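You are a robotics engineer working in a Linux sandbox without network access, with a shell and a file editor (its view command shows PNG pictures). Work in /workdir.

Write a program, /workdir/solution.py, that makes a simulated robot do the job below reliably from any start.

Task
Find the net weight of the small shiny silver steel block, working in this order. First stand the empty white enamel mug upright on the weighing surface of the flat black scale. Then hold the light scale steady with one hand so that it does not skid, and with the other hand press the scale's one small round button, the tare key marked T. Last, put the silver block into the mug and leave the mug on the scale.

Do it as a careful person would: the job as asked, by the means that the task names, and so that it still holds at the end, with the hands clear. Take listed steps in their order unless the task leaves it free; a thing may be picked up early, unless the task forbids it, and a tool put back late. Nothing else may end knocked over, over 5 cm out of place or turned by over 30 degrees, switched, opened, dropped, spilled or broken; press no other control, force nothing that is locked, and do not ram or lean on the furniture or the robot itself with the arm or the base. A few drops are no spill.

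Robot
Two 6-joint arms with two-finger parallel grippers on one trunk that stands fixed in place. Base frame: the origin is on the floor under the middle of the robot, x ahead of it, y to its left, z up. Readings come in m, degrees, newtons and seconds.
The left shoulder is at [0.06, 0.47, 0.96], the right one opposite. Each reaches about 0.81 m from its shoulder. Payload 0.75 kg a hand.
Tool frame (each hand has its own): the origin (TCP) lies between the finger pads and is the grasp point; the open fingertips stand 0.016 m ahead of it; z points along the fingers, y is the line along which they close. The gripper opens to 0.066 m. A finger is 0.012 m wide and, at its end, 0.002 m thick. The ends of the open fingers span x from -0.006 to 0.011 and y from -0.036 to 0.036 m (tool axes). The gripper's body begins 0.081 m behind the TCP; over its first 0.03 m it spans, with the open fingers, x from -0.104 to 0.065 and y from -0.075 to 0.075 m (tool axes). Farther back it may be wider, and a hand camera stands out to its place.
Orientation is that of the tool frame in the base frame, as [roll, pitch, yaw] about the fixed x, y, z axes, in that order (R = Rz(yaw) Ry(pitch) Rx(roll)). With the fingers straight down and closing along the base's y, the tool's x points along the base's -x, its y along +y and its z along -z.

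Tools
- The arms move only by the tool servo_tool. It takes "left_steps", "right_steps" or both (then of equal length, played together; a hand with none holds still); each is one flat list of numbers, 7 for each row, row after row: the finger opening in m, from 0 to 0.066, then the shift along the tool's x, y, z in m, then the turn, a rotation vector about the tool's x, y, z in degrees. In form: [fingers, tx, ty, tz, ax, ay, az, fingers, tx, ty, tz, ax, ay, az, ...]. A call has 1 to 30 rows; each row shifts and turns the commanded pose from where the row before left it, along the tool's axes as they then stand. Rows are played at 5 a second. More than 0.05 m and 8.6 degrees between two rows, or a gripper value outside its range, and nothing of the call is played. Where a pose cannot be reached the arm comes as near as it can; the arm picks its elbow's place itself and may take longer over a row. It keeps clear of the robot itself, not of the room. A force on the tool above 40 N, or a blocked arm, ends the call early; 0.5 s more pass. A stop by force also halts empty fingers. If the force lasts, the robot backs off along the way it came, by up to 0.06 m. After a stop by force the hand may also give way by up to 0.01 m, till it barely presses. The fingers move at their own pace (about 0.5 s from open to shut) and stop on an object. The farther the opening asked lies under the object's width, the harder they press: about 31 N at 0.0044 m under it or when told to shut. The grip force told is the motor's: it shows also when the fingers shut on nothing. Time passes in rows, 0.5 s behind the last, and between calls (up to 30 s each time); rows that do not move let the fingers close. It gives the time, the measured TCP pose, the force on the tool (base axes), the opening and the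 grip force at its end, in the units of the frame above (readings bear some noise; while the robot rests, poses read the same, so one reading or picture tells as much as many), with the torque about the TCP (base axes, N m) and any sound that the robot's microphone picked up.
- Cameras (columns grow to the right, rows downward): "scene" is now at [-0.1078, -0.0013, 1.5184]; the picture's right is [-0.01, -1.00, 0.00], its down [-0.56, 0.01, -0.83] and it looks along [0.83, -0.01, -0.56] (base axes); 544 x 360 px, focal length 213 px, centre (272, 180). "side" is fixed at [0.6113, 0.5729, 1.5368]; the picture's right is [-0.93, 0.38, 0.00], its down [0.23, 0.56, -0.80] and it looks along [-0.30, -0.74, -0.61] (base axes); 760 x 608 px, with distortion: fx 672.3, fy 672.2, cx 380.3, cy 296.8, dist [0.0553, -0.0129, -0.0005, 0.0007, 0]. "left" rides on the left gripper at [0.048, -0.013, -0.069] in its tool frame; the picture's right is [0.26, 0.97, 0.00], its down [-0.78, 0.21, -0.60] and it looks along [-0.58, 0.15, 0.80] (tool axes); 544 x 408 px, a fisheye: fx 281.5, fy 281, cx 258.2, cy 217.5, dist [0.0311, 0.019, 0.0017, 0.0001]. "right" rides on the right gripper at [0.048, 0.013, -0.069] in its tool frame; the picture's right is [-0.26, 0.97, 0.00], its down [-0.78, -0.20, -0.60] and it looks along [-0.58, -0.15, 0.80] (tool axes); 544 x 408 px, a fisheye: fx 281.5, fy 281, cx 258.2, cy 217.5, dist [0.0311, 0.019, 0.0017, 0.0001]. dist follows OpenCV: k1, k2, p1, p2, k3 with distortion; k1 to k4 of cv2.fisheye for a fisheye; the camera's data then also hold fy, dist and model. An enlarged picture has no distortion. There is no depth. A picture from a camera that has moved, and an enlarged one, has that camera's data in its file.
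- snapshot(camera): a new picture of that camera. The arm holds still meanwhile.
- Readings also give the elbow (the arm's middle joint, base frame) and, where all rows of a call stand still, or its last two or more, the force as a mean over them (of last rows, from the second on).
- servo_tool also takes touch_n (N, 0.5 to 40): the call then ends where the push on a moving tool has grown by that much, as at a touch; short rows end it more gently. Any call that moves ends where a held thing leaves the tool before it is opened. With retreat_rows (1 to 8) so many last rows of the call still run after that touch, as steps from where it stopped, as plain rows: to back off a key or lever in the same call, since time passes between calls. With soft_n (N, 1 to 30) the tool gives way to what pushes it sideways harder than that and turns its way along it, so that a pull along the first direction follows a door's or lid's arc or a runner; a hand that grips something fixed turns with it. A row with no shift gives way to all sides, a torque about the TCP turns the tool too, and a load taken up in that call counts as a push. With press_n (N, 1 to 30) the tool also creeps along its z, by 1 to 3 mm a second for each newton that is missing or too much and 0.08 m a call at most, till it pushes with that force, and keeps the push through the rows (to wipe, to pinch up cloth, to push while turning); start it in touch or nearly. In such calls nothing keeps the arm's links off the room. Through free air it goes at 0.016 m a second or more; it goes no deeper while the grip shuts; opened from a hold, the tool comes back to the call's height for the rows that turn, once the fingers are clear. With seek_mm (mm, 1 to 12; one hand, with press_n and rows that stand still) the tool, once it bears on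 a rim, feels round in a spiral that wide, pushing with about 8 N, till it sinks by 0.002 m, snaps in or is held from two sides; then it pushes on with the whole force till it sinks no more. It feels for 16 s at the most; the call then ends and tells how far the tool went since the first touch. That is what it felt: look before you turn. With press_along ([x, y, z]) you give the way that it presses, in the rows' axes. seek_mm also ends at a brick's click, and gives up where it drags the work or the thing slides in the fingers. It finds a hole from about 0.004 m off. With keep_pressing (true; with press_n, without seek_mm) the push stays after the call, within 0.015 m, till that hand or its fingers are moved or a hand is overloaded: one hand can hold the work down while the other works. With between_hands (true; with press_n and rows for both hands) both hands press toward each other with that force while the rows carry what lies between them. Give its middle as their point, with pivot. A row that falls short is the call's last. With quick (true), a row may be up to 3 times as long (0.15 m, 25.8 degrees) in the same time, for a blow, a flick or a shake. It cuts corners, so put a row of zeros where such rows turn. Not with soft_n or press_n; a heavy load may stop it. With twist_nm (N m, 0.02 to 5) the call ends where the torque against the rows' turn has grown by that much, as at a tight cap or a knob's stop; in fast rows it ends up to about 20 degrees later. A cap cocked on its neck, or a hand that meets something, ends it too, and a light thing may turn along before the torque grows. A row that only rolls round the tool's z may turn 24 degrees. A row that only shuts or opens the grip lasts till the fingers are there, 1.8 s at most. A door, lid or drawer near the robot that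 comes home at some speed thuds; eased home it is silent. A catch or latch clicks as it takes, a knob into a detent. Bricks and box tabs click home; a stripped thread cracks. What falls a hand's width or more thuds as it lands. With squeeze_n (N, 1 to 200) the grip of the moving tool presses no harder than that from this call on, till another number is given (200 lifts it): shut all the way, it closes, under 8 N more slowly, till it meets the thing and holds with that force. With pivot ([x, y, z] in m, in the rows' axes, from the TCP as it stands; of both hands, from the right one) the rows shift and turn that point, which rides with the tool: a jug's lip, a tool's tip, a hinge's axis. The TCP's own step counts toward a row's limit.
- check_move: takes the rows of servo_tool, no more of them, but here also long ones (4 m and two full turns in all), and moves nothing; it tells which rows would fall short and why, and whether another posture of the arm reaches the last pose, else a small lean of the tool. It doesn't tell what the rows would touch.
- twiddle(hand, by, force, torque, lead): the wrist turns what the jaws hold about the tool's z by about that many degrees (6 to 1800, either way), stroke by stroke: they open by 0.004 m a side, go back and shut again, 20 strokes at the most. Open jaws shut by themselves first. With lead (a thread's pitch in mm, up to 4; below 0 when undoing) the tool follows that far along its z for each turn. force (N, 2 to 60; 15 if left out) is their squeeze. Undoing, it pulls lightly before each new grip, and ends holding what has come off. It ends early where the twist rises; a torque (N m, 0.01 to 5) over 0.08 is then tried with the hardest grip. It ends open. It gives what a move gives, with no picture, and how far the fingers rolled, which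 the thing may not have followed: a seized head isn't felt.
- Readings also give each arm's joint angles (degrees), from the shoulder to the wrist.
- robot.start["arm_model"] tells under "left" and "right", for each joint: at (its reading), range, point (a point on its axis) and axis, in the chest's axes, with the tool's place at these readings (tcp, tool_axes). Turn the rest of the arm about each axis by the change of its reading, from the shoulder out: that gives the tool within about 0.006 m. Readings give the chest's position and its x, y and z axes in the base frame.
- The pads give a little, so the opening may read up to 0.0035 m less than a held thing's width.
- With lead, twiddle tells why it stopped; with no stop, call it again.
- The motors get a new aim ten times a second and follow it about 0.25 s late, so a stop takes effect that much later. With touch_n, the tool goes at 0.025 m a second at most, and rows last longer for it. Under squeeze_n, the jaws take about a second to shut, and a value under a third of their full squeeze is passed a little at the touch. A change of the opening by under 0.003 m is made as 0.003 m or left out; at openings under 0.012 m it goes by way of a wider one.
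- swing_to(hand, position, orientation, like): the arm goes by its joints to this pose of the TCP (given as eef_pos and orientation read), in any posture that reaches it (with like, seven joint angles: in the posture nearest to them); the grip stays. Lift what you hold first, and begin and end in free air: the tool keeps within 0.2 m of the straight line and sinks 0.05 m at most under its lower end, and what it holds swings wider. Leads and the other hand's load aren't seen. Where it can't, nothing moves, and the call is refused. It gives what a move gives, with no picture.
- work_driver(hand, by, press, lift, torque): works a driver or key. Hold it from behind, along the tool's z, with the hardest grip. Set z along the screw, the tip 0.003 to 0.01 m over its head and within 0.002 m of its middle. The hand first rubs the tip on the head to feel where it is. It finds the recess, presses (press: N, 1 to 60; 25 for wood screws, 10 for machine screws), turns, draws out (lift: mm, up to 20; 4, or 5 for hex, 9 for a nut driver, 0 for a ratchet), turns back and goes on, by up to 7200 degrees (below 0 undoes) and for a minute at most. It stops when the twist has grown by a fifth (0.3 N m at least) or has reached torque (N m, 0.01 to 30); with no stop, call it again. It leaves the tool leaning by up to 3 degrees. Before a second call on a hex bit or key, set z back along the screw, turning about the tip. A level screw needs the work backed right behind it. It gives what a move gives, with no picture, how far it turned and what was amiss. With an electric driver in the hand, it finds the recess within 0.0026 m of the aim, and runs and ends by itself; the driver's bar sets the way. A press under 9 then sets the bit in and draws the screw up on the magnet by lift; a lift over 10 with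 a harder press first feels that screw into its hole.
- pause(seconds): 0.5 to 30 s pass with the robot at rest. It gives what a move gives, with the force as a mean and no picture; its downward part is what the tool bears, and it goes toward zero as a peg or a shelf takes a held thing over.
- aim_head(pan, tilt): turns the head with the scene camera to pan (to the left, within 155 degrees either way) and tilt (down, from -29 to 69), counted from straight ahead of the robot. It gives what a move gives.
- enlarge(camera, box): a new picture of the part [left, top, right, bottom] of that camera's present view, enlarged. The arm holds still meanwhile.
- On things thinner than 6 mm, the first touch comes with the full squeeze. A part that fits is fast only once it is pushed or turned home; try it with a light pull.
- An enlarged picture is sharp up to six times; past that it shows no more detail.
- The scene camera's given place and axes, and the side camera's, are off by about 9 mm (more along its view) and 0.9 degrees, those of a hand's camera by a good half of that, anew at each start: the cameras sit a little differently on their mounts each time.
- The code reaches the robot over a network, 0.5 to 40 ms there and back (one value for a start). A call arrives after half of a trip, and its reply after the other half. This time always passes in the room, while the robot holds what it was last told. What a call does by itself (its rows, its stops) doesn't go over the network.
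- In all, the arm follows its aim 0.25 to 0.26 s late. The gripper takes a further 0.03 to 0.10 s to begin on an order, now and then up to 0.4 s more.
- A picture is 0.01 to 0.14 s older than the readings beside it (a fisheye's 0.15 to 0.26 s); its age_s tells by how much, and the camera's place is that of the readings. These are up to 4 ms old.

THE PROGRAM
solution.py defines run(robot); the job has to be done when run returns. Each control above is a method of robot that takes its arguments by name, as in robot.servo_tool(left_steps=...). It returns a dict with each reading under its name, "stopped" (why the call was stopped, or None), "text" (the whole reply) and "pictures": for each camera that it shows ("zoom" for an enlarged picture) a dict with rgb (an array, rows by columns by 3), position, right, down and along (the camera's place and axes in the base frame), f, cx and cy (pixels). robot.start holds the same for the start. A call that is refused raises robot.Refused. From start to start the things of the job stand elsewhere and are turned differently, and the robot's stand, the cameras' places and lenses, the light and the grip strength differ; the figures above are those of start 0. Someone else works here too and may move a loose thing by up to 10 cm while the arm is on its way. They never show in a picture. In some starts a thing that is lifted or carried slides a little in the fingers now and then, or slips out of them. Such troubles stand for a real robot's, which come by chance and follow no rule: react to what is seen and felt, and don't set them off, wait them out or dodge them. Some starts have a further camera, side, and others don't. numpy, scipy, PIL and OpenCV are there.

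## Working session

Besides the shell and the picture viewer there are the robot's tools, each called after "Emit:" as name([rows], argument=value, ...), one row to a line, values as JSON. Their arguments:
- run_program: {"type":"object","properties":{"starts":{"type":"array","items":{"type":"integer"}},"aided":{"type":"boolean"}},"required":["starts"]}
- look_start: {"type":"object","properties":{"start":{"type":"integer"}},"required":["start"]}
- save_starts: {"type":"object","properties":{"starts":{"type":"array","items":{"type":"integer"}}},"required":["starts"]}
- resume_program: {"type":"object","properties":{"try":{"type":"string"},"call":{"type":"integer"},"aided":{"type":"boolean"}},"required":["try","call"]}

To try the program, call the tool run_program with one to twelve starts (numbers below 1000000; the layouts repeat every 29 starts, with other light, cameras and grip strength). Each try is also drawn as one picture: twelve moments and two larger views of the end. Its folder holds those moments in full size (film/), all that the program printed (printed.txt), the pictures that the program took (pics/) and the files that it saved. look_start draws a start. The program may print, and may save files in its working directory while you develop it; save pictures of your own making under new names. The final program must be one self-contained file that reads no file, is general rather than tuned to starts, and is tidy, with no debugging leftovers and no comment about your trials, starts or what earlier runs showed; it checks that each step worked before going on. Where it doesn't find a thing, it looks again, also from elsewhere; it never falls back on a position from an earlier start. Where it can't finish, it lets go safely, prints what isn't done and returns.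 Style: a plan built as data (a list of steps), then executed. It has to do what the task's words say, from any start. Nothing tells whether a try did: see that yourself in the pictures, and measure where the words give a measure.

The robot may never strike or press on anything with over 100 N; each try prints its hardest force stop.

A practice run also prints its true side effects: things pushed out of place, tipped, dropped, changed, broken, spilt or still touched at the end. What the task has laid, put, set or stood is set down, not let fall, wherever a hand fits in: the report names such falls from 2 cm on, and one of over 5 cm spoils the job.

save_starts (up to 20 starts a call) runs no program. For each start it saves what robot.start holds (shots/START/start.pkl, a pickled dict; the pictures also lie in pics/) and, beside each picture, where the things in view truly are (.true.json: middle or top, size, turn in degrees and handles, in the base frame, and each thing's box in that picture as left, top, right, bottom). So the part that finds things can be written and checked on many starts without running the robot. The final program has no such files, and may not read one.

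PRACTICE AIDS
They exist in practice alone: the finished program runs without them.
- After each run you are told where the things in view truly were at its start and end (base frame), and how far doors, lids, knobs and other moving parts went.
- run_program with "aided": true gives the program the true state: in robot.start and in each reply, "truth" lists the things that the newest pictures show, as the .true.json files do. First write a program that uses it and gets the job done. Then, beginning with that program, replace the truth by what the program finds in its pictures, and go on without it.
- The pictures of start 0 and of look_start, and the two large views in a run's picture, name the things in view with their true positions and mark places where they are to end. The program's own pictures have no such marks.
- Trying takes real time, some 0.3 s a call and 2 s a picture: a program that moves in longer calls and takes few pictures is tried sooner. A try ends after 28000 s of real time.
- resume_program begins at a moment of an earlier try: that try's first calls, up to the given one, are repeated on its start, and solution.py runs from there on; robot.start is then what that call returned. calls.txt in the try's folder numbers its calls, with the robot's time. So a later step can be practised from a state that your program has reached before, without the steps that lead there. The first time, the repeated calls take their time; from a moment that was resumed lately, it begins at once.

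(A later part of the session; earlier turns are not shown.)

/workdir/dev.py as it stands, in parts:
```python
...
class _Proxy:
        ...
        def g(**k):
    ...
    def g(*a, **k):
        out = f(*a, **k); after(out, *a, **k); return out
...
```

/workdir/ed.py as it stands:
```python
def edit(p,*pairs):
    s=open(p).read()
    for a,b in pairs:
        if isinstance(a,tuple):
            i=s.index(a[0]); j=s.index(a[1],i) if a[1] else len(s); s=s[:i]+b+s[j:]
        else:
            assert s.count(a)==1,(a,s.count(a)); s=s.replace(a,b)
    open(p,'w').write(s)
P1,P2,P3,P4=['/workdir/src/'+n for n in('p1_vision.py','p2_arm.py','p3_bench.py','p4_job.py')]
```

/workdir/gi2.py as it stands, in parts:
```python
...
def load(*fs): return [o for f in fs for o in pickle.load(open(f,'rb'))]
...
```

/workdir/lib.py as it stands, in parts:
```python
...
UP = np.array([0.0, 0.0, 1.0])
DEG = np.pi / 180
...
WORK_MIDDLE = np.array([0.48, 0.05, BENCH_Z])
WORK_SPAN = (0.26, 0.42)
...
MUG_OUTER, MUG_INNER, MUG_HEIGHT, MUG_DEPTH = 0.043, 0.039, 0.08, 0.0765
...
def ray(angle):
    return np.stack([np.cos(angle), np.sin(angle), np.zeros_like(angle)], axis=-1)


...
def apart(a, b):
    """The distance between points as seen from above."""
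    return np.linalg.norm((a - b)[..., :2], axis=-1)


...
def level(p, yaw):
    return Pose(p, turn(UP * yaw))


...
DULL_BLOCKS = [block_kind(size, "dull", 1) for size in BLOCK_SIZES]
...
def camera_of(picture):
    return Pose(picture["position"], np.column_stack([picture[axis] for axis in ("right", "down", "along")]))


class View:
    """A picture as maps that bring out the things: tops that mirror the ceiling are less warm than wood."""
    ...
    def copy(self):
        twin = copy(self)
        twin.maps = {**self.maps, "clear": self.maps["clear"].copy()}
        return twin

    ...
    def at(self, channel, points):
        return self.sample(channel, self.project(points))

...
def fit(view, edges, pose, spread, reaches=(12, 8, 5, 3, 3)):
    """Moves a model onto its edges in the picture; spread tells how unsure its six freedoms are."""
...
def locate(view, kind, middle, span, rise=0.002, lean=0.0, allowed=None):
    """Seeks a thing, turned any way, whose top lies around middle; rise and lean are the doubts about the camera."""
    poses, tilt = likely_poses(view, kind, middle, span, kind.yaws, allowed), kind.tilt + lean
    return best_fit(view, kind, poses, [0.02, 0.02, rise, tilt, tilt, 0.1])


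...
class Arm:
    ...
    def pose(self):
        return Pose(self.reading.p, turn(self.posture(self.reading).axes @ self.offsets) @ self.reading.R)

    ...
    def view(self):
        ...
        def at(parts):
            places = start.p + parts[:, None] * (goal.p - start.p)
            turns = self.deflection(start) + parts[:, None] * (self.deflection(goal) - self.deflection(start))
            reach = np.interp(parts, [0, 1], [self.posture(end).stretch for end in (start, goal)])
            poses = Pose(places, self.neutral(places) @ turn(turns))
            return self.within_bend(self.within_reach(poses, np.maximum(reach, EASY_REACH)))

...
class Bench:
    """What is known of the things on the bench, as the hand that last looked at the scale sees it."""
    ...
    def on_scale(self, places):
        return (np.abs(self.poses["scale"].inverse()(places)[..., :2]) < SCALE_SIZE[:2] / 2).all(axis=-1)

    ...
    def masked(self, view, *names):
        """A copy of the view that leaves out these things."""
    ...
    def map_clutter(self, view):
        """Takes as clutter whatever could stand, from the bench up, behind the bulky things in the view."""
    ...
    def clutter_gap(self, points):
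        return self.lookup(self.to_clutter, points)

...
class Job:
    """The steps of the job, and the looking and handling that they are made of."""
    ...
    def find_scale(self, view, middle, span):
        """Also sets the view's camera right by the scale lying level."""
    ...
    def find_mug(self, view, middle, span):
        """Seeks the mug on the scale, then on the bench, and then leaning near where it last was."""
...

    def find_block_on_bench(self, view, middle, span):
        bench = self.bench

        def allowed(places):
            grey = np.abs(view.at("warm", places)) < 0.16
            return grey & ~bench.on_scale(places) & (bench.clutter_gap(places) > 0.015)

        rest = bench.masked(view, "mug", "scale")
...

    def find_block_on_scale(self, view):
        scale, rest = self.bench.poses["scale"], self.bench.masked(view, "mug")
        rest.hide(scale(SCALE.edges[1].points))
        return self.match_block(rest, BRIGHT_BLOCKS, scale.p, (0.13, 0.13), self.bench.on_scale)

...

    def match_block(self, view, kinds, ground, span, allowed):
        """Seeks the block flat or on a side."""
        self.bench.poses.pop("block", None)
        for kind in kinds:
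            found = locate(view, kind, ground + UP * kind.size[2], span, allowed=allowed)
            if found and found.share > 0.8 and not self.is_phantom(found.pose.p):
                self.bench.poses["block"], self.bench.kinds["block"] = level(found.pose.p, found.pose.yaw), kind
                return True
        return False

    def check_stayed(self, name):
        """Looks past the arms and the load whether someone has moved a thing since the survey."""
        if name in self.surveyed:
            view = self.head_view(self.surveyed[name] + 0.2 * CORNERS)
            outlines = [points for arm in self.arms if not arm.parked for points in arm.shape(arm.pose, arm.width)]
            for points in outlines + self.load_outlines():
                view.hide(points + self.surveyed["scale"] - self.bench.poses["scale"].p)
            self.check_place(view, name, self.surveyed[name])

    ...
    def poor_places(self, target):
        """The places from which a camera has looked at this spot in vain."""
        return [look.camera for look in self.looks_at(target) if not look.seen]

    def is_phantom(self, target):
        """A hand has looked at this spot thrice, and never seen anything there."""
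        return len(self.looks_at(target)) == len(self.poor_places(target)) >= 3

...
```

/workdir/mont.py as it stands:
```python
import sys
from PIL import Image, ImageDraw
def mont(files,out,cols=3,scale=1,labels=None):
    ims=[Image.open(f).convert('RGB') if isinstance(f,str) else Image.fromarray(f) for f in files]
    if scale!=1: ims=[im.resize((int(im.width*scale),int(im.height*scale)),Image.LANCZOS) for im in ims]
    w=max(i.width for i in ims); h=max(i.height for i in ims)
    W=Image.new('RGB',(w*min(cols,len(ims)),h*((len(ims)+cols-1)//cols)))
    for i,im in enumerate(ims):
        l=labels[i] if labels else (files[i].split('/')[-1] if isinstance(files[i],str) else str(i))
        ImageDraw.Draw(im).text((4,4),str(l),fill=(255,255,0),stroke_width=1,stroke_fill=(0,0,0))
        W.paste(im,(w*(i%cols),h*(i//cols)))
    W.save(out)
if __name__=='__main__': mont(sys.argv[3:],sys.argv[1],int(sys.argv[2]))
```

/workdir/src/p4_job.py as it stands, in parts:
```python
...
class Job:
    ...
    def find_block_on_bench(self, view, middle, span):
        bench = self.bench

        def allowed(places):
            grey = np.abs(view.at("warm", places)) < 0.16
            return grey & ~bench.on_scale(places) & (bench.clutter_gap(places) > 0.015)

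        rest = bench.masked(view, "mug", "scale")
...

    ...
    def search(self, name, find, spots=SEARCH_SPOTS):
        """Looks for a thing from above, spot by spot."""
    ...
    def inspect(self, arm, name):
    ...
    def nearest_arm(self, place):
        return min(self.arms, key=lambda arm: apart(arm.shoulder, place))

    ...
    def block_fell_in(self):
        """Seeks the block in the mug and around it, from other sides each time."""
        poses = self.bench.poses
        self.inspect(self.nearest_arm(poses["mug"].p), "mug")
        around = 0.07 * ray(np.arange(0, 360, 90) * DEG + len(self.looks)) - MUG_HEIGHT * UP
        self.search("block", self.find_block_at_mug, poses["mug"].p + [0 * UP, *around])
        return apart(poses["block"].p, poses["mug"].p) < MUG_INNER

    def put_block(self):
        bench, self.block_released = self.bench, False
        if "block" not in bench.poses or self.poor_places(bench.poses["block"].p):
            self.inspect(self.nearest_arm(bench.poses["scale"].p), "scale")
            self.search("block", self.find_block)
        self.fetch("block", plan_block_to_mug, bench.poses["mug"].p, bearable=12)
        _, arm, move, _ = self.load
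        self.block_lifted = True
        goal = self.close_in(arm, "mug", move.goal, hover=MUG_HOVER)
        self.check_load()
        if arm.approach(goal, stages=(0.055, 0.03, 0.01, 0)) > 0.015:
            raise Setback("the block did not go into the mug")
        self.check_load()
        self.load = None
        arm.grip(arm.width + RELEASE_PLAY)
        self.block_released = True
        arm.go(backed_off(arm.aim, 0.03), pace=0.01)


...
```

```bash
cd /workdir && python3 - <<'E'
from ed import *
edit(P4,(("        poses = self.bench.poses\n        self.inspect","    def put_block"),'''        bench = self.bench
        self.inspect(self.nearest_arm(bench.poses["mug"].p), "mug")
        around = 0.07 * ray(np.arange(0, 360, 90) * DEG + len(self.looks)) - MUG_HEIGHT * UP
        self.search("block", self.find_block_at_mug, bench.poses["mug"].p + [0 * UP, *around])
        return apart(bench.poses["block"].p, bench.poses["mug"].p) < MUG_INNER

'''))
E
for s in 1049 1050; do echo == $s; awk '/DROP/{f=1} f' runs/048_start$s/notes.txt | grep -E "DROP|SETBACK|weigh|MATCH.*True|plan|!!|grip" | cut -c1-190 | head -60; done
```

```text
== 1049
222 241.1 DROP row 14/19 [ 464.7  274.  1071.3] ([0.414, 0.29, 0.907], 0) mug [0.524, 0.296, 0.958] 0
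222 241.1 SETBACK dev drop
230 246.5     MATCH dull 0.900 True block [24.5 -4.5  0.2] -1.6
236 256.3 READ weigh 0 scale [545. 254. 918.]
249 281.7   plan pick block 2.0 goal t8 grip t37
259 293.6    grip l (np.float64(0.057999999999999996),) w 0.0581 0.0 sag [ 0.3  1.6 -1. ]
264 299.1    grip l (0,) w 0.0295 27.0 sag [-0.7  1.3  0.2]
266 303.4    !! servo_tool None : thud
269 304.9 DROP row 9/13 [ 479.5  283.3 1071.1] ([0.396, 0.306, 0.915], 90) mug [0.529, 0.289, 0.958] 0
269 304.9 SETBACK dev drop
277 310.3     MATCH dull 0.900 True block [ 143.7 -589.9   -7.5] -37.6
283 320.1 READ weigh 0 scale [545. 254. 918.]
298 347.4 SETBACK the block is not where it was
306 353.8     MATCH dull 0.900 True block [ 144.1 -590.1   -7.5] -38.3
312 363.6 READ weigh 0 scale [545. 254. 918.]
338 387.9     MATCH bright 0.914 True block [235.3 -98.8  30.3] 53.7
349 400.6 SETBACK the block is not where it was
357 408.8     MATCH dull 0.900 True block [ 144.1 -590.1   -7.5] -38.3
363 418.5 READ weigh 0 scale [545. 254. 918.]
389 442.6     MATCH bright 0.914 True block [235.9 -98.7  30.3] 55.4
400 456.7   plan pick block 5.9 goal t23 grip t24
410 462.4    grip l (np.float64(0.043),) w 0.0429 0.0 sag [ 0.1 -2.3 -9.3]
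415 467.9    grip l (0,) w 0.018 26.8 sag [-2.  -2.2 -5.7]
416 468.9    !! servo_tool stopped in row 3 (left hand): the force on the tool passed its limit at 40 N (the readings are from after the stop); the commanded pose is now the measured one 
424 488.1 DROP row 10/11 [ 544.9  281.5 1058. ] ([0.396, 0.306, 0.915], 90) mug [0.529, 0.289, 0.958] 0
424 488.1 SETBACK dev drop
432 493.7     MATCH dull 0.900 True block [ 145.3 -590.6   -7.5] -38.2
438 503.3 READ weigh 0 scale [545. 254. 918.]
464 527.6     MATCH bright 0.914 True block [235.5 -99.   30.4] 56.3
475 542.5   plan pick block 4.8 goal t23 grip t24
485 548.5    grip l (np.float64(0.043),) w 0.0427 0.1 sag [-0.6  1.6 -9.8]
489 553.3    grip l (0,) w 0.0183 27.2 sag [-1.  -2.4 -6.6]
490 554.2    !! servo_tool stopped in row 2 (left hand): the force on the tool passed its limit at 40 N (the readings are from after the stop); the commanded pose is now the measured one 
499 571.5 SETBACK the block is not well in the fingers
507 577.3     MATCH dull 0.900 True block [ 145.  -590.5   -7.5] -38.1
513 587.0 READ weigh 0 scale [545. 254. 918.]
539 611.3     MATCH bright 0.914 True block [235.4 -99.1  30.5] 56.0
550 625.9   plan pick block 6.3 goal t23 grip t24
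560 631.4    grip l (np.float64(0.043),) w 0.0436 0.1 sag [ -1.7  -0.9 -11.4]
564 636.1    grip l (0,) w 0.018 27.1 sag [-2.2 -1.6 -9.2]
565 637.7    !! servo_tool stopped in row 3 (left hand): the held thing left the tool; the commanded pose is now the measured one 
565 637.7 SETBACK the left arm was stopped: stopped in row 3 (left hand): the held thing left the tool; the commanded pose is now the measured one
573 643.7     MATCH dull 0.900 True block [ 143.8 -589.9   -7.5] -37.8
579 653.4 READ weigh 0 scale [545. 254. 918.]
605 677.6     MATCH bright 0.914 True block [235.7 -99.   30.5] 56.1
616 692.4   plan pick block 4.6 goal t23 grip t24
626 698.6    grip l (np.float64(0.043),) w 0.0436 0.1 sag [-1.7  1.6 -9.2]
630 703.4    grip l (0,) w 0.0185 27.4 sag [-1.8 -2.3 -9.8]
631 704.3    !! servo_tool stopped in row 2 (left hand): the force on the tool passed its limit at 40 N (the readings are from after the stop); the commanded pose is now the measured one 
640 722.0 SETBACK the block is not well in the fingers
648 727.8     MATCH dull 0.900 True block [ 143.9 -589.3   -7.5] -21.8
654 737.6 READ weigh 0 scale [545. 254. 918.]
680 762.0     MATCH bright 0.914 True block [235.1 -99.1  30.6] 52.9
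691 776.3   plan pick block 5.5 goal t23 grip t24
701 782.2    grip l (np.float64(0.043),) w 0.0427 0.1 sag [ -0.8   0.  -10.9]
708 789.7    grip l (0,) w 0.0 19.4 sag [ -1.7   1.3 -10.5]
708 789.7 SETBACK the block is not well in the fingers
717 795.9     MATCH dull 0.900 True block [22.6 -6.2  7.5] -1.2
723 806.0 READ weigh 0 scale [545. 254. 918.]
735 827.0   plan pick block 0.1 goal t15 grip t24
== 1050
181 192.1 DROP row 15/22 [ 436.3  278.1 1069.2] ([0.395, 0.268, 0.915], 90) mug [0.512, 0.272, 0.958] 0
181 192.1 SETBACK dev drop
190 197.8     MATCH dull 0.900 True block [  4.4 -11.7   7.6] 0.4
196 204.8 READ weigh 0 scale [533. 240. 918.]
207 219.8   plan pick block 0.1 goal t15 grip t24
217 229.2    grip l (np.float64(0.043),) w 0.043 0.1 sag [-1.7  0.  -1.3]
222 234.7    grip l (0,) w 0.0145 31.4 sag [-0.5 -0.5 -0.4]
224 238.7    !! servo_tool None : thud
227 240.2 DROP row 7/10 [ 460.1  274.8 1073. ] ([0.46, 0.274, 1.053], 91) mug [0.512, 0.272, 0.958] 0
227 240.2 SETBACK dev drop
235 245.3     MATCH dull 0.900 True block [ -26.4   80.4 -145.5] -47.0
241 252.0 READ weigh 0 scale [533. 240. 918.]
252 268.2   plan pick block 2.1 goal t8 grip t37
262 277.3    grip l (np.float64(0.057999999999999996),) w 0.0578 0.0 sag [-1.3  2.4 -3. ]
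267 282.9    grip l (0,) w 0.0294 32.2 sag [ 0.5  0.5 -0.6]
269 289.4    !! servo_tool None : thud
272 290.9 DROP row 16/17 [ 520.1  277.2 1068.6] ([0.532, 0.266, 0.929], 0) mug [0.518, 0.261, 0.958] 0
272 290.9 SETBACK dev drop
282 296.2     MATCH dull 0.900 True block [ 199.6 -535.2    3.6] -43.6
288 303.4 READ weigh 140 scale [533. 240. 918.]
299 314.0     MATCH bright 0.919 True block [ 0.3 -0.7 -2.2] -0.2
310 321.6 SETBACK the block can't be brought to its place
318 328.5     MATCH dull 0.900 True block [  -0.7 -556.2  -21.5] -14.1
324 334.8 READ weigh 140 scale [533. 240. 918.]
335 345.4     MATCH bright 0.919 True block [ 0.1  0.1 -1.9] 0.1
346 352.8 SETBACK the block can't be brought to its place
356 359.7     MATCH dull 0.900 True block [ 199.3 -534.8    3.6] -43.6
362 367.0 READ weigh 140 scale [533. 240. 918.]
373 377.7     MATCH bright 0.919 True block [ 0.2 -0.1 -2. ] 0.3
384 385.2 SETBACK the block can't be brought to its place
392 392.2     MATCH dull 0.900 True block [  -0.7 -556.1  -21.5] -14.6
398 398.6 READ weigh 140 scale [533. 240. 918.]
409 409.2     MATCH bright 0.919 True block [ 0.3  0.1 -2.4] -0.1
420 417.0 SETBACK the block can't be brought to its place
430 423.9     MATCH dull 0.900 True block [ 199.7 -535.5    3.6] -43.8
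436 430.9 READ weigh 140 scale [533. 240. 918.]
447 441.5     MATCH bright 0.919 True block [ 0.3  0.2 -2.3] 0.1
458 448.9 SETBACK the block can't be brought to its place
468 455.9     MATCH dull 0.900 True block [ 199.5 -535.2    3.6] -43.7
474 463.0 READ weigh 140 scale [533. 240. 918.]
485 473.7     MATCH bright 0.919 True block [ 0.2  0.2 -2.6] 0.2
496 481.1 SETBACK the block can't be brought to its place
506 488.0     MATCH dull 0.900 True block [ 199.4 -534.7    3.6] -43.7
512 495.1 READ weigh 140 scale [533. 240. 918.]
523 505.8     MATCH bright 0.919 True block [ 0.5  0.3 -2.5] -0.1
534 513.2 SETBACK the block can't be brought to its place
544 520.2     MATCH dull 0.900 True block [ 199.9 -535.4    3.6] -43.8
550 527.2 READ weigh 140 scale [533. 240. 918.]
561 538.1     MATCH bright 0.919 True block [-0.   0.3 -2.5] 0.4
572 545.4 SETBACK the block can't be brought to its place
582 552.3     MATCH dull 0.900 True block [ 199.4 -534.6    3.6] -43.6
588 559.3 READ weigh 140 scale [533. 240. 918.]
599 570.0     MATCH bright 0.919 True block [ 0.2  0.4 -2.4] 0.4
610 577.7 SETBACK the block can't be brought to its place
620 584.6     MATCH dull 0.900 True block [ 199.9 -534.8    3.6] -43.5
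626 591.8 READ weigh 140 scale [533. 240. 918.]
637 602.4     MATCH bright 0.919 True block [ 0.4  0.4 -2.3] 0.3
```

```bash
cd /workdir && sed -n '/^269 /,/^416 /p' runs/048_start1049/notes.txt | grep -E "locate block [01]|MATCH|MEASURE|travel" | cut -c1-170 | head -70; cat > lv.py <<'E'
# show locate entries: lv.py RUN idx...
import pickle,sys,cv2,numpy as np
from mont import mont
L=pickle.load(open(sys.argv[1]+'/log.pkl','rb')); ims=[];lab=[]
for i in map(int,sys.argv[2:]):
    e=L[i-1]; j=i-1
    while L[j][0] not in('snapshot','enlarge'): j-=1
    im=list(L[j][3]['pictures'].values())[0]['rgb'].copy()
    if e[0]=='locate' and e[3]['points'] is not None:
        for q in e[3]['points']: cv2.circle(im,(int(q[0]),int(q[1])),0,(0,255,0),-1)
    ims.append(im); lab.append(i)
mont(ims,'/tmp/a.png',3,1,lab)
E
```

```text
277 310.3      locate block 0.89 39/44 sd 2.5
277 310.3     MATCH dull 0.900 True block [ 143.7 -589.9   -7.5] -37.6
280 319.1    travel l[t20 r139 s0.553] [521.1 152.9 997.6] sag [-1.1  1.2 -3.3] rot [0.2 0.3 0.3]
283 320.1   MEASURE l scale ok scale [ 1.8 -3.2  1.7] -0.7 mug [ 2.7 -1.2  1.4] -3.0 block [ 121.8 -586.1   -5.8] -37.6
289 338.0    travel r[t39 r-9 s0.568] [ 404.1  -15.2 1162.2] sag [  1.1  -1.3 -11.4] rot [ 0.  -0.2  0. ]
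292 339.0   MEASURE r scale ok scale [ 6.4 -6.5 -9.4] 0.1 mug [ 7.3 -4.6 -9.7] -3.0 block [ 126.5 -589.5  -16.9] -37.6
294 346.4    travel r[t19 r91 s0.529] [ 515.4 -297.8  997.8] sag [  2.2   1.  -18.9] rot [ 0.1  0.8 -0.3]
298 347.4   MEASURE r block FAILED scale [ 6.4 -6.5 -9.4] 0.1 mug [ 7.3 -4.6 -9.7] -3.0 block [ 126.5 -589.5  -16.9] -37.6
306 353.8      locate block 0.89 39/44 sd 2.5
306 353.8     MATCH dull 0.900 True block [ 144.1 -590.1   -7.5] -38.3
309 362.6    travel l[t20 r139 s0.553] [521.2 153.  997.6] sag [-0.9  1.4 -3.1] rot [ 0.3  0.4 -0. ]
312 363.6   MEASURE l scale ok scale [ 1.9 -3.2  1.5] -0.7 mug [ 2.8 -1.2  1.3] -3.0 block [ 122.2 -586.4   -6. ] -38.3
315 375.0    travel l[t20 r-113 s0.546] [ 530.6  295.6 1048.6] sag [  3.2  -1.9 -20.1] rot [ 0.1 -0.2  0. ]
318 376.0   MEASURE l scale ok scale [-1.5 -0.9 -3.8] -0.5 mug [-0.6  1.  -4.1] -3.0 block [ 118.9 -584.2  -11.3] -38.3
320 379.4    travel l[t20 r-114 s0.533] [ 420.4  150.2 1059. ] sag [  4.3  -0.8 -19.1] rot [ 0.5  0.6 -0.3]
325 380.5     MATCH dull 0.896 False
328 380.5     MATCH bright 0.914 False
330 386.9    travel l[t20 r-12 s0.570] [ 542.5  179.8 1053.6] sag [-2.2 -1.4 -5.6] rot [ 0.3  0.1 -0.3]
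335 387.9     MATCH dull 0.896 False
338 387.9      locate block 1.00 26/26 sd 1.9
338 387.9     MATCH bright 0.914 True block [235.3 -98.8  30.3] 53.7
340 394.6    travel l[t20 r-112 s0.540] [ 527.2  297.9 1043.3] sag [  3.2  -1.8 -20.2] rot [0.  0.2 0.2]
343 395.6   MEASURE l scale ok scale [-1.6 -0.7 -3.7] -0.5 mug [-0.7  1.3 -4. ] -3.0 block [235.2 -98.6  30.4] 53.7
345 399.6    travel l[t20 r-162 s0.581] [ 593.3  228.4 1032.2] sag [-2.   1.7 -8.8] rot [0.2 0.3 0.1]
349 400.6   MEASURE l block FAILED scale [-1.6 -0.7 -3.7] -0.5 mug [-0.7  1.3 -4. ] -3.0 block [235.2 -98.6  30.4] 53.7
357 408.8      locate block 0.89 39/44 sd 2.5
357 408.8     MATCH dull 0.900 True block [ 144.1 -590.1   -7.5] -38.3
360 417.4    travel l[t20 r139 s0.553] [521.3 153.  997.6] sag [-0.8  1.8 -1.7] rot [-0.   0.1  0.2]
363 418.5   MEASURE l scale ok scale [ 1.8 -2.9  1.5] -0.7 mug [ 2.7 -0.9  1.2] -3.0 block [ 122.1 -586.2   -6. ] -38.3
366 429.9    travel l[t20 r-113 s0.546] [ 530.4  295.9 1048.6] sag [  3.7  -2.2 -20.5] rot [0.1 0.2 0.2]
369 430.9   MEASURE l scale ok scale [-1.4 -0.7 -3.8] -0.6 mug [-0.5  1.3 -4.1] -3.0 block [ 118.9 -584.   -11.3] -38.3
371 434.3    travel l[t20 r-114 s0.533] [ 420.4  150.2 1059. ] sag [  3.9  -1.  -18.5] rot [0.7 0.7 0.2]
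376 435.3     MATCH dull 0.896 False
379 435.3     MATCH bright 0.914 False
381 441.5    travel l[t20 r-12 s0.570] [ 542.5  179.8 1053.6] sag [-1.6 -1.3 -2.4] rot [-0.2 -0.5 -0.2]
386 442.6     MATCH dull 0.896 False
389 442.6      locate block 1.00 26/26 sd 1.9
389 442.6     MATCH bright 0.914 True block [235.9 -98.7  30.3] 55.4
391 449.1    travel l[t20 r-112 s0.540] [ 527.3  298.1 1043.3] sag [  2.7  -1.9 -20. ] rot [0.2 0.3 0.1]
394 450.2   MEASURE l scale ok scale [-1.5 -0.6 -3.7] -0.5 mug [-0.6  1.4 -4. ] -3.0 block [235.7 -98.6  30.4] 55.4
396 455.7    travel l[t29 r-32 s0.565] [ 598.4  215.7 1036.5] sag [-0.7  0.7 -3.5] rot [-0.1 -0.7 -0.1]
400 456.7      locate block 1.00 26/26 sd 1.9
400 456.7   MEASURE l block ok scale [-1.5 -0.6 -3.7] -0.5 mug [-0.6  1.4 -4. ] -3.0 block [244.3 -98.8  24. ] 55.1
402 459.7    travel l[t25 r-31 s0.591] [625.3 206.6 996.5] sag [-3.1 -1.  -9.6] rot [0.3 0.5 0.1]
406 460.7      locate block 1.00 26/26 sd 1.3
406 460.7   MEASURE l block ok scale [-1.5 -0.6 -3.7] -0.5 mug [-0.6  1.4 -4. ] -3.0 block [250.  -99.   18.2] 54.2
```

```bash
cd /workdir && python3 lv.py runs/048_start1049 277 323 338 347 400 406
```

```text
(no output)
```

View /tmp/a.png

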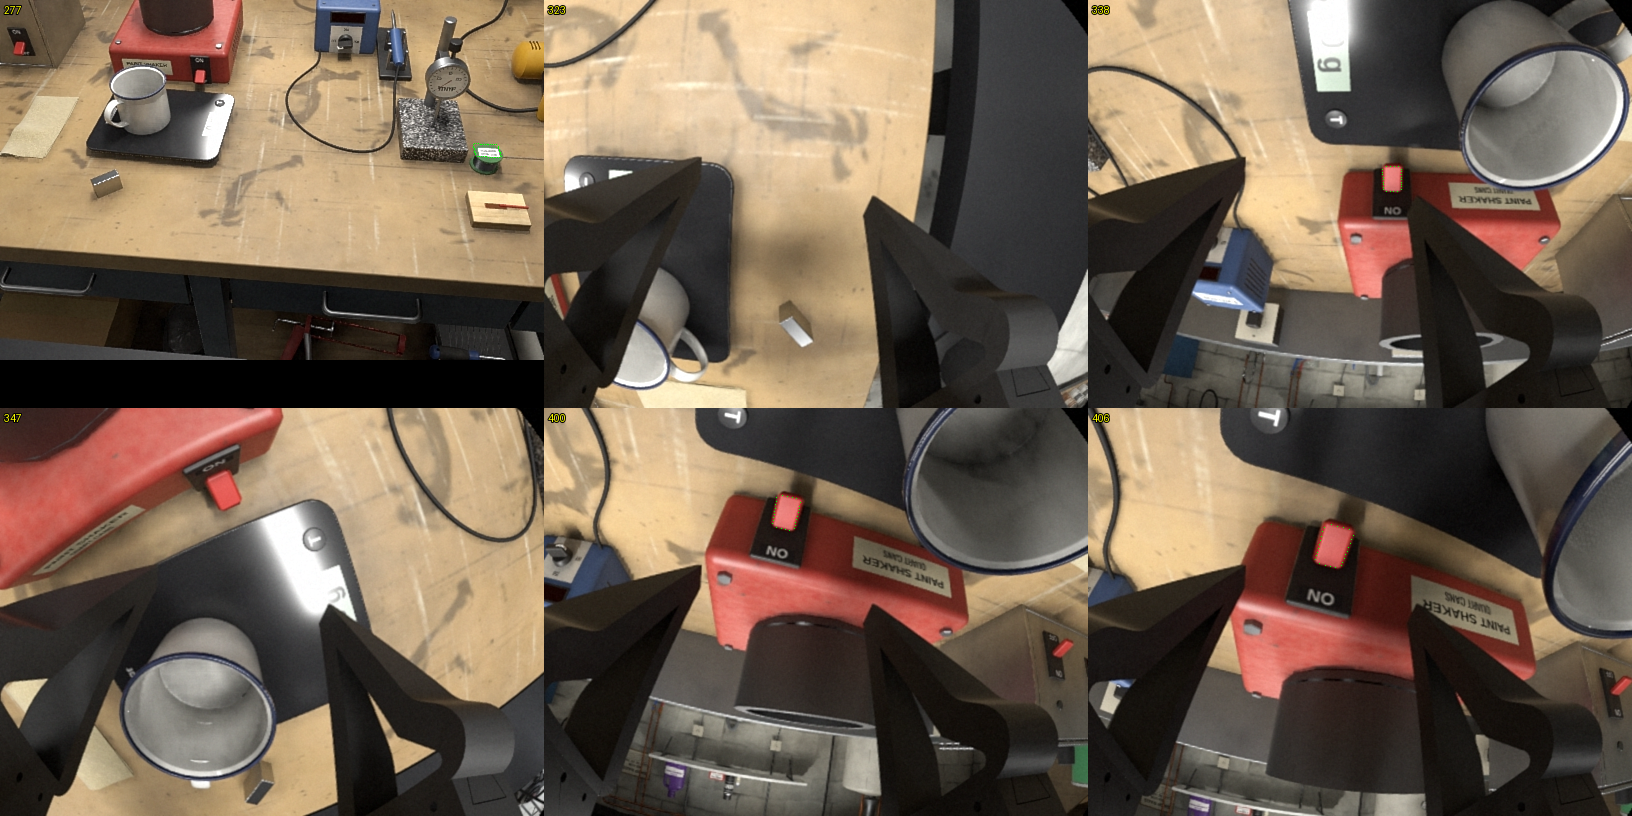

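```bash
cd /workdir && python3 - <<'E'
from ed import *
edit(P4,
(("    def find_block_on_bench(","    def find_block_on_scale("),'''    def find_block_on_bench(self, view, middle, span):
        bench = self.bench

        def allowed(places):
            return ~bench.on_scale(places) & (bench.clutter_gap(places) > 0.015)

        rest = bench.masked(view, "mug", "scale")
        return self.match_block(rest, DULL_BLOCKS, [*middle[:2], bench.z], span, allowed)

'''),
(("    def match_block(","    def check_stayed("),'''    def match_block(self, view, kinds, ground, span, allowed):
        """Seeks the block flat or on a side; a place that a hand has looked at in vain comes last."""
        def grey(places):
            return allowed(places) & (np.abs(view.at("warm", places)) < 0.16)

        fits = [(locate(view, kind, ground + UP * kind.size[2], span, allowed=grey), kind) for kind in kinds]
        fits = [(found, kind) for found, kind in fits if found and found.share > 0.8 and not self.is_phantom(found.pose.p)]
        self.bench.poses.pop("block", None)
        if fits:
            found, kind = min(fits, key=lambda fit: len(self.poor_places(fit[0].pose.p)) - fit[0].share)
            self.bench.poses["block"], self.bench.kinds["block"] = level(found.pose.p, found.pose.yaw), kind
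        return bool(fits)

'''))
E
./mk dev drop3.py; awk 'length>120' lib.py; cat > gb.py <<'E'
# all head surveys in aided logs: per kind the block fit against truth
import pickle,glob,sys,numpy as np
from multiprocessing import Pool
import lib; from lib import *
def one(f):
    L=pickle.load(open(f,'rb')); T={}; out=[]; seen=set()
    for i,(n,kn,k,r) in enumerate(L):
        if n=='locate': continue
        t=r.get('truth') or []
        T.update({o['name']:o for o in (t['things'] if isinstance(t,dict) and 'things' in t else t)})
        if n=='enlarge' and k['box'][2]-k['box'][0]>150 and L[i+1][0]=='locate' and L[i+1][1]=='scale' and 'steel spacer block' in T:
            b=T['steel spacer block']; key=tuple(np.round(b['centre'],2))
            if key in seen: continue
            seen.add(key)
            job=Job.__new__(Job); job.bench=Bench(); job.looks=[]; p=r['pictures']['zoom']; v=View(p,camera_of(p))
            if not job.find_scale(v,WORK_MIDDLE,WORK_SPAN) or not job.find_mug(v,WORK_MIDDLE,WORK_SPAN): continue
            job.bench.map_clutter(job.bench.masked(v,'scale','mug')); res=[]; loc=lib.locate
            def spy(*a,**k):
                f=loc(*a,**k); res.append(f and (round(float(f.share),2),int(f.count),bool(apart(f.pose.p,np.array(b['centre']))<.045))); return f
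            lib.locate=spy; job.find_block_on_bench(v,WORK_MIDDLE,WORK_SPAN); lib.locate=loc
            out.append((f[5:18],i,b['centre'][2],res))
    return out
if __name__=='__main__':
    R=sum(Pool(2).map(one,sorted(glob.glob('runs/0*/log.pkl'))),[]); pickle.dump(R,open('/tmp/gb.pkl','wb')); print(len(R))
    for r in R:
        z,res=r[2:]; want={.907:0,.908:0,.915:1,.92:2}.get(z)
        good=[(f[0],-i,f[2]) for i,f in enumerate(res) if f and f[0]>.8]
        first=good[0] if good else None; best=max(good) if good else None
        ok=lambda g:(g is None) if want is None else bool(g and g[2] and -g[1]==want)
        if not(ok(first) and ok(best)): print(*r,'first',ok(first),'best',ok(best))
E
time python3 gb.py
```

```text
1653 lib.py
        fits = [(found, kind) for found, kind in fits if found and found.share > 0.8 and not self.is_phantom(found.pose.p)]multiprocessing.pool.RemoteTraceback: 
"""
Traceback (most recent call last):
  File "/workdir/gb.py", line 11, in one
    if n=='enlarge' and k['box'][2]-k['box'][0]>150 and L[i+1][0]=='locate' and L[i+1][1]=='scale' and 'steel spacer block' in T:
                                                        ~^^^^^
IndexError: list index out of range
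"""

The above exception was the direct cause of the following exception:

Traceback (most recent call last):
  File "/workdir/gb.py", line 24, in <module>
    R=sum(Pool(2).map(one,sorted(glob.glob('runs/0*/log.pkl'))),[]); pickle.dump(R,open('/tmp/gb.pkl','wb')); print(len(R))
          ~~~~~~~~~~~^^^^^^^^^^^^^^^^^^^^^^^^^^^^^^^^^^^^^^^^^^
IndexError: list index out of range

real	5m11.514s
user	8m48.230s
sys	0m6.090s
```

```bash
cd /workdir && sed -i "s/for i,(n,kn,k,r) in enumerate(L):/for i,(n,kn,k,r) in enumerate(L[:-1]):/" gb.py && time python3 gb.py
```

```text
295
019_start9/lo 208 0.929 [None, (0.71, 24, False), (0.81, 21, False)] first False best False
022_start58/l 216 0.929 [None, (0.82, 28, False), (0.77, 20, False)] first False best False
023_start75/l 265 0.942 [None, (0.76, 26, False), (0.81, 21, False)] first False best False
024_start125/ 230 0.942 [None, (0.74, 25, False), (0.85, 22, False)] first False best False
024_start135/ 159 0.929 [(0.91, 21, False), None, None] first False best False
024_start139/ 219 0.942 [None, (0.79, 27, False), (0.81, 21, False)] first False best False
025_start151/ 235 0.929 [(0.73, 32, False), (0.71, 24, False), (0.85, 22, False)] first False best False
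025_start155/ 269 0.929 [None, None, (0.81, 21, False)] first False best False
026_start175/ 182 0.929 [None, (0.68, 23, False), (0.85, 22, False)] first False best False
027_start179/ 224 0.907 [(0.75, 33, False), None, None] first False best False
027_start180/ 187 0.929 [(0.91, 40, False), None, None] first False best False
028_start194/ 234 0.929 [None, (0.82, 28, False), None] first False best False
029_start39/l 278 0.929 [(0.7, 31, False), None, (0.85, 22, False)] first False best False
036_start1023 218 0.943 [None, None, (0.88, 23, False)] first False best False
045_start1050 240 0.929 [(0.84, 37, False), (0.68, 23, False), (0.81, 21, False)] first False best False
045_start1057 324 0.929 [None, (0.71, 24, False), (0.85, 22, False)] first False best False
046_start1054 249 0.929 [(0.66, 29, False), (0.76, 26, False), (0.81, 21, False)] first False best False
046_start1057 242 0.929 [None, (0.76, 26, False), (0.88, 23, False)] first False best False
047_start1050 226 0.907 [(0.73, 32, False), (0.68, 23, False), (0.81, 21, False)] first False best False
047_start1050 353 0.929 [(0.7, 31, False), (0.68, 23, False), (0.81, 21, False)] first False best False
047_start1050 397 0.929 [(0.7, 31, False), None, (0.81, 21, False)] first False best False
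047_start1056 181 0.915 [(0.66, 29, False), None, None] first False best False
047_start1059 202 0.925 [(0.82, 36, False), None, None] first False best False
048_start1049 273 0.915 [(0.89, 39, False), (1.0, 34, True), (0.85, 22, True)] first False best True
048_start1049 767 0.937 [(0.86, 38, False), None, None] first False best False
048_start1050 231 1.053 [(1.0, 35, False), None, (0.85, 22, False)] first False best False
048_start1050 276 0.929 [(0.75, 33, False), (0.71, 24, False), (0.85, 22, False)] first False best False
048_start1052 249 1.054 [(1.0, 44, False), (0.71, 24, False), None] first False best False
048_start1059 208 0.925 [(0.8, 35, False), (0.74, 25, False), (0.81, 21, False)] first False best False
real	5m18.276s
user	8m53.752s
sys	0m5.352s
```

```bash
cd /workdir && python3 - <<'E'
from ed import *
edit(P4,
(("        fits = [(locate(view, kind, ground","    def check_stayed("),'''        self.bench.poses.pop("block", None)
        best = np.inf
        for kind in kinds:
            found = locate(view, kind, ground + UP * kind.size[2], span, allowed=grey)
            if found and found.share > 0.8 and not self.is_phantom(found.pose.p):
                doubt = len(self.poor_places(found.pose.p)) - found.share
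                if doubt < best:
                    best, self.bench.kinds["block"] = doubt, kind
                    self.bench.poses["block"] = level(found.pose.p, found.pose.yaw)
        return best < np.inf

'''))
E
./mk dev drop3.py; awk 'length>120' lib.py
```

```text
1656 lib.py
```

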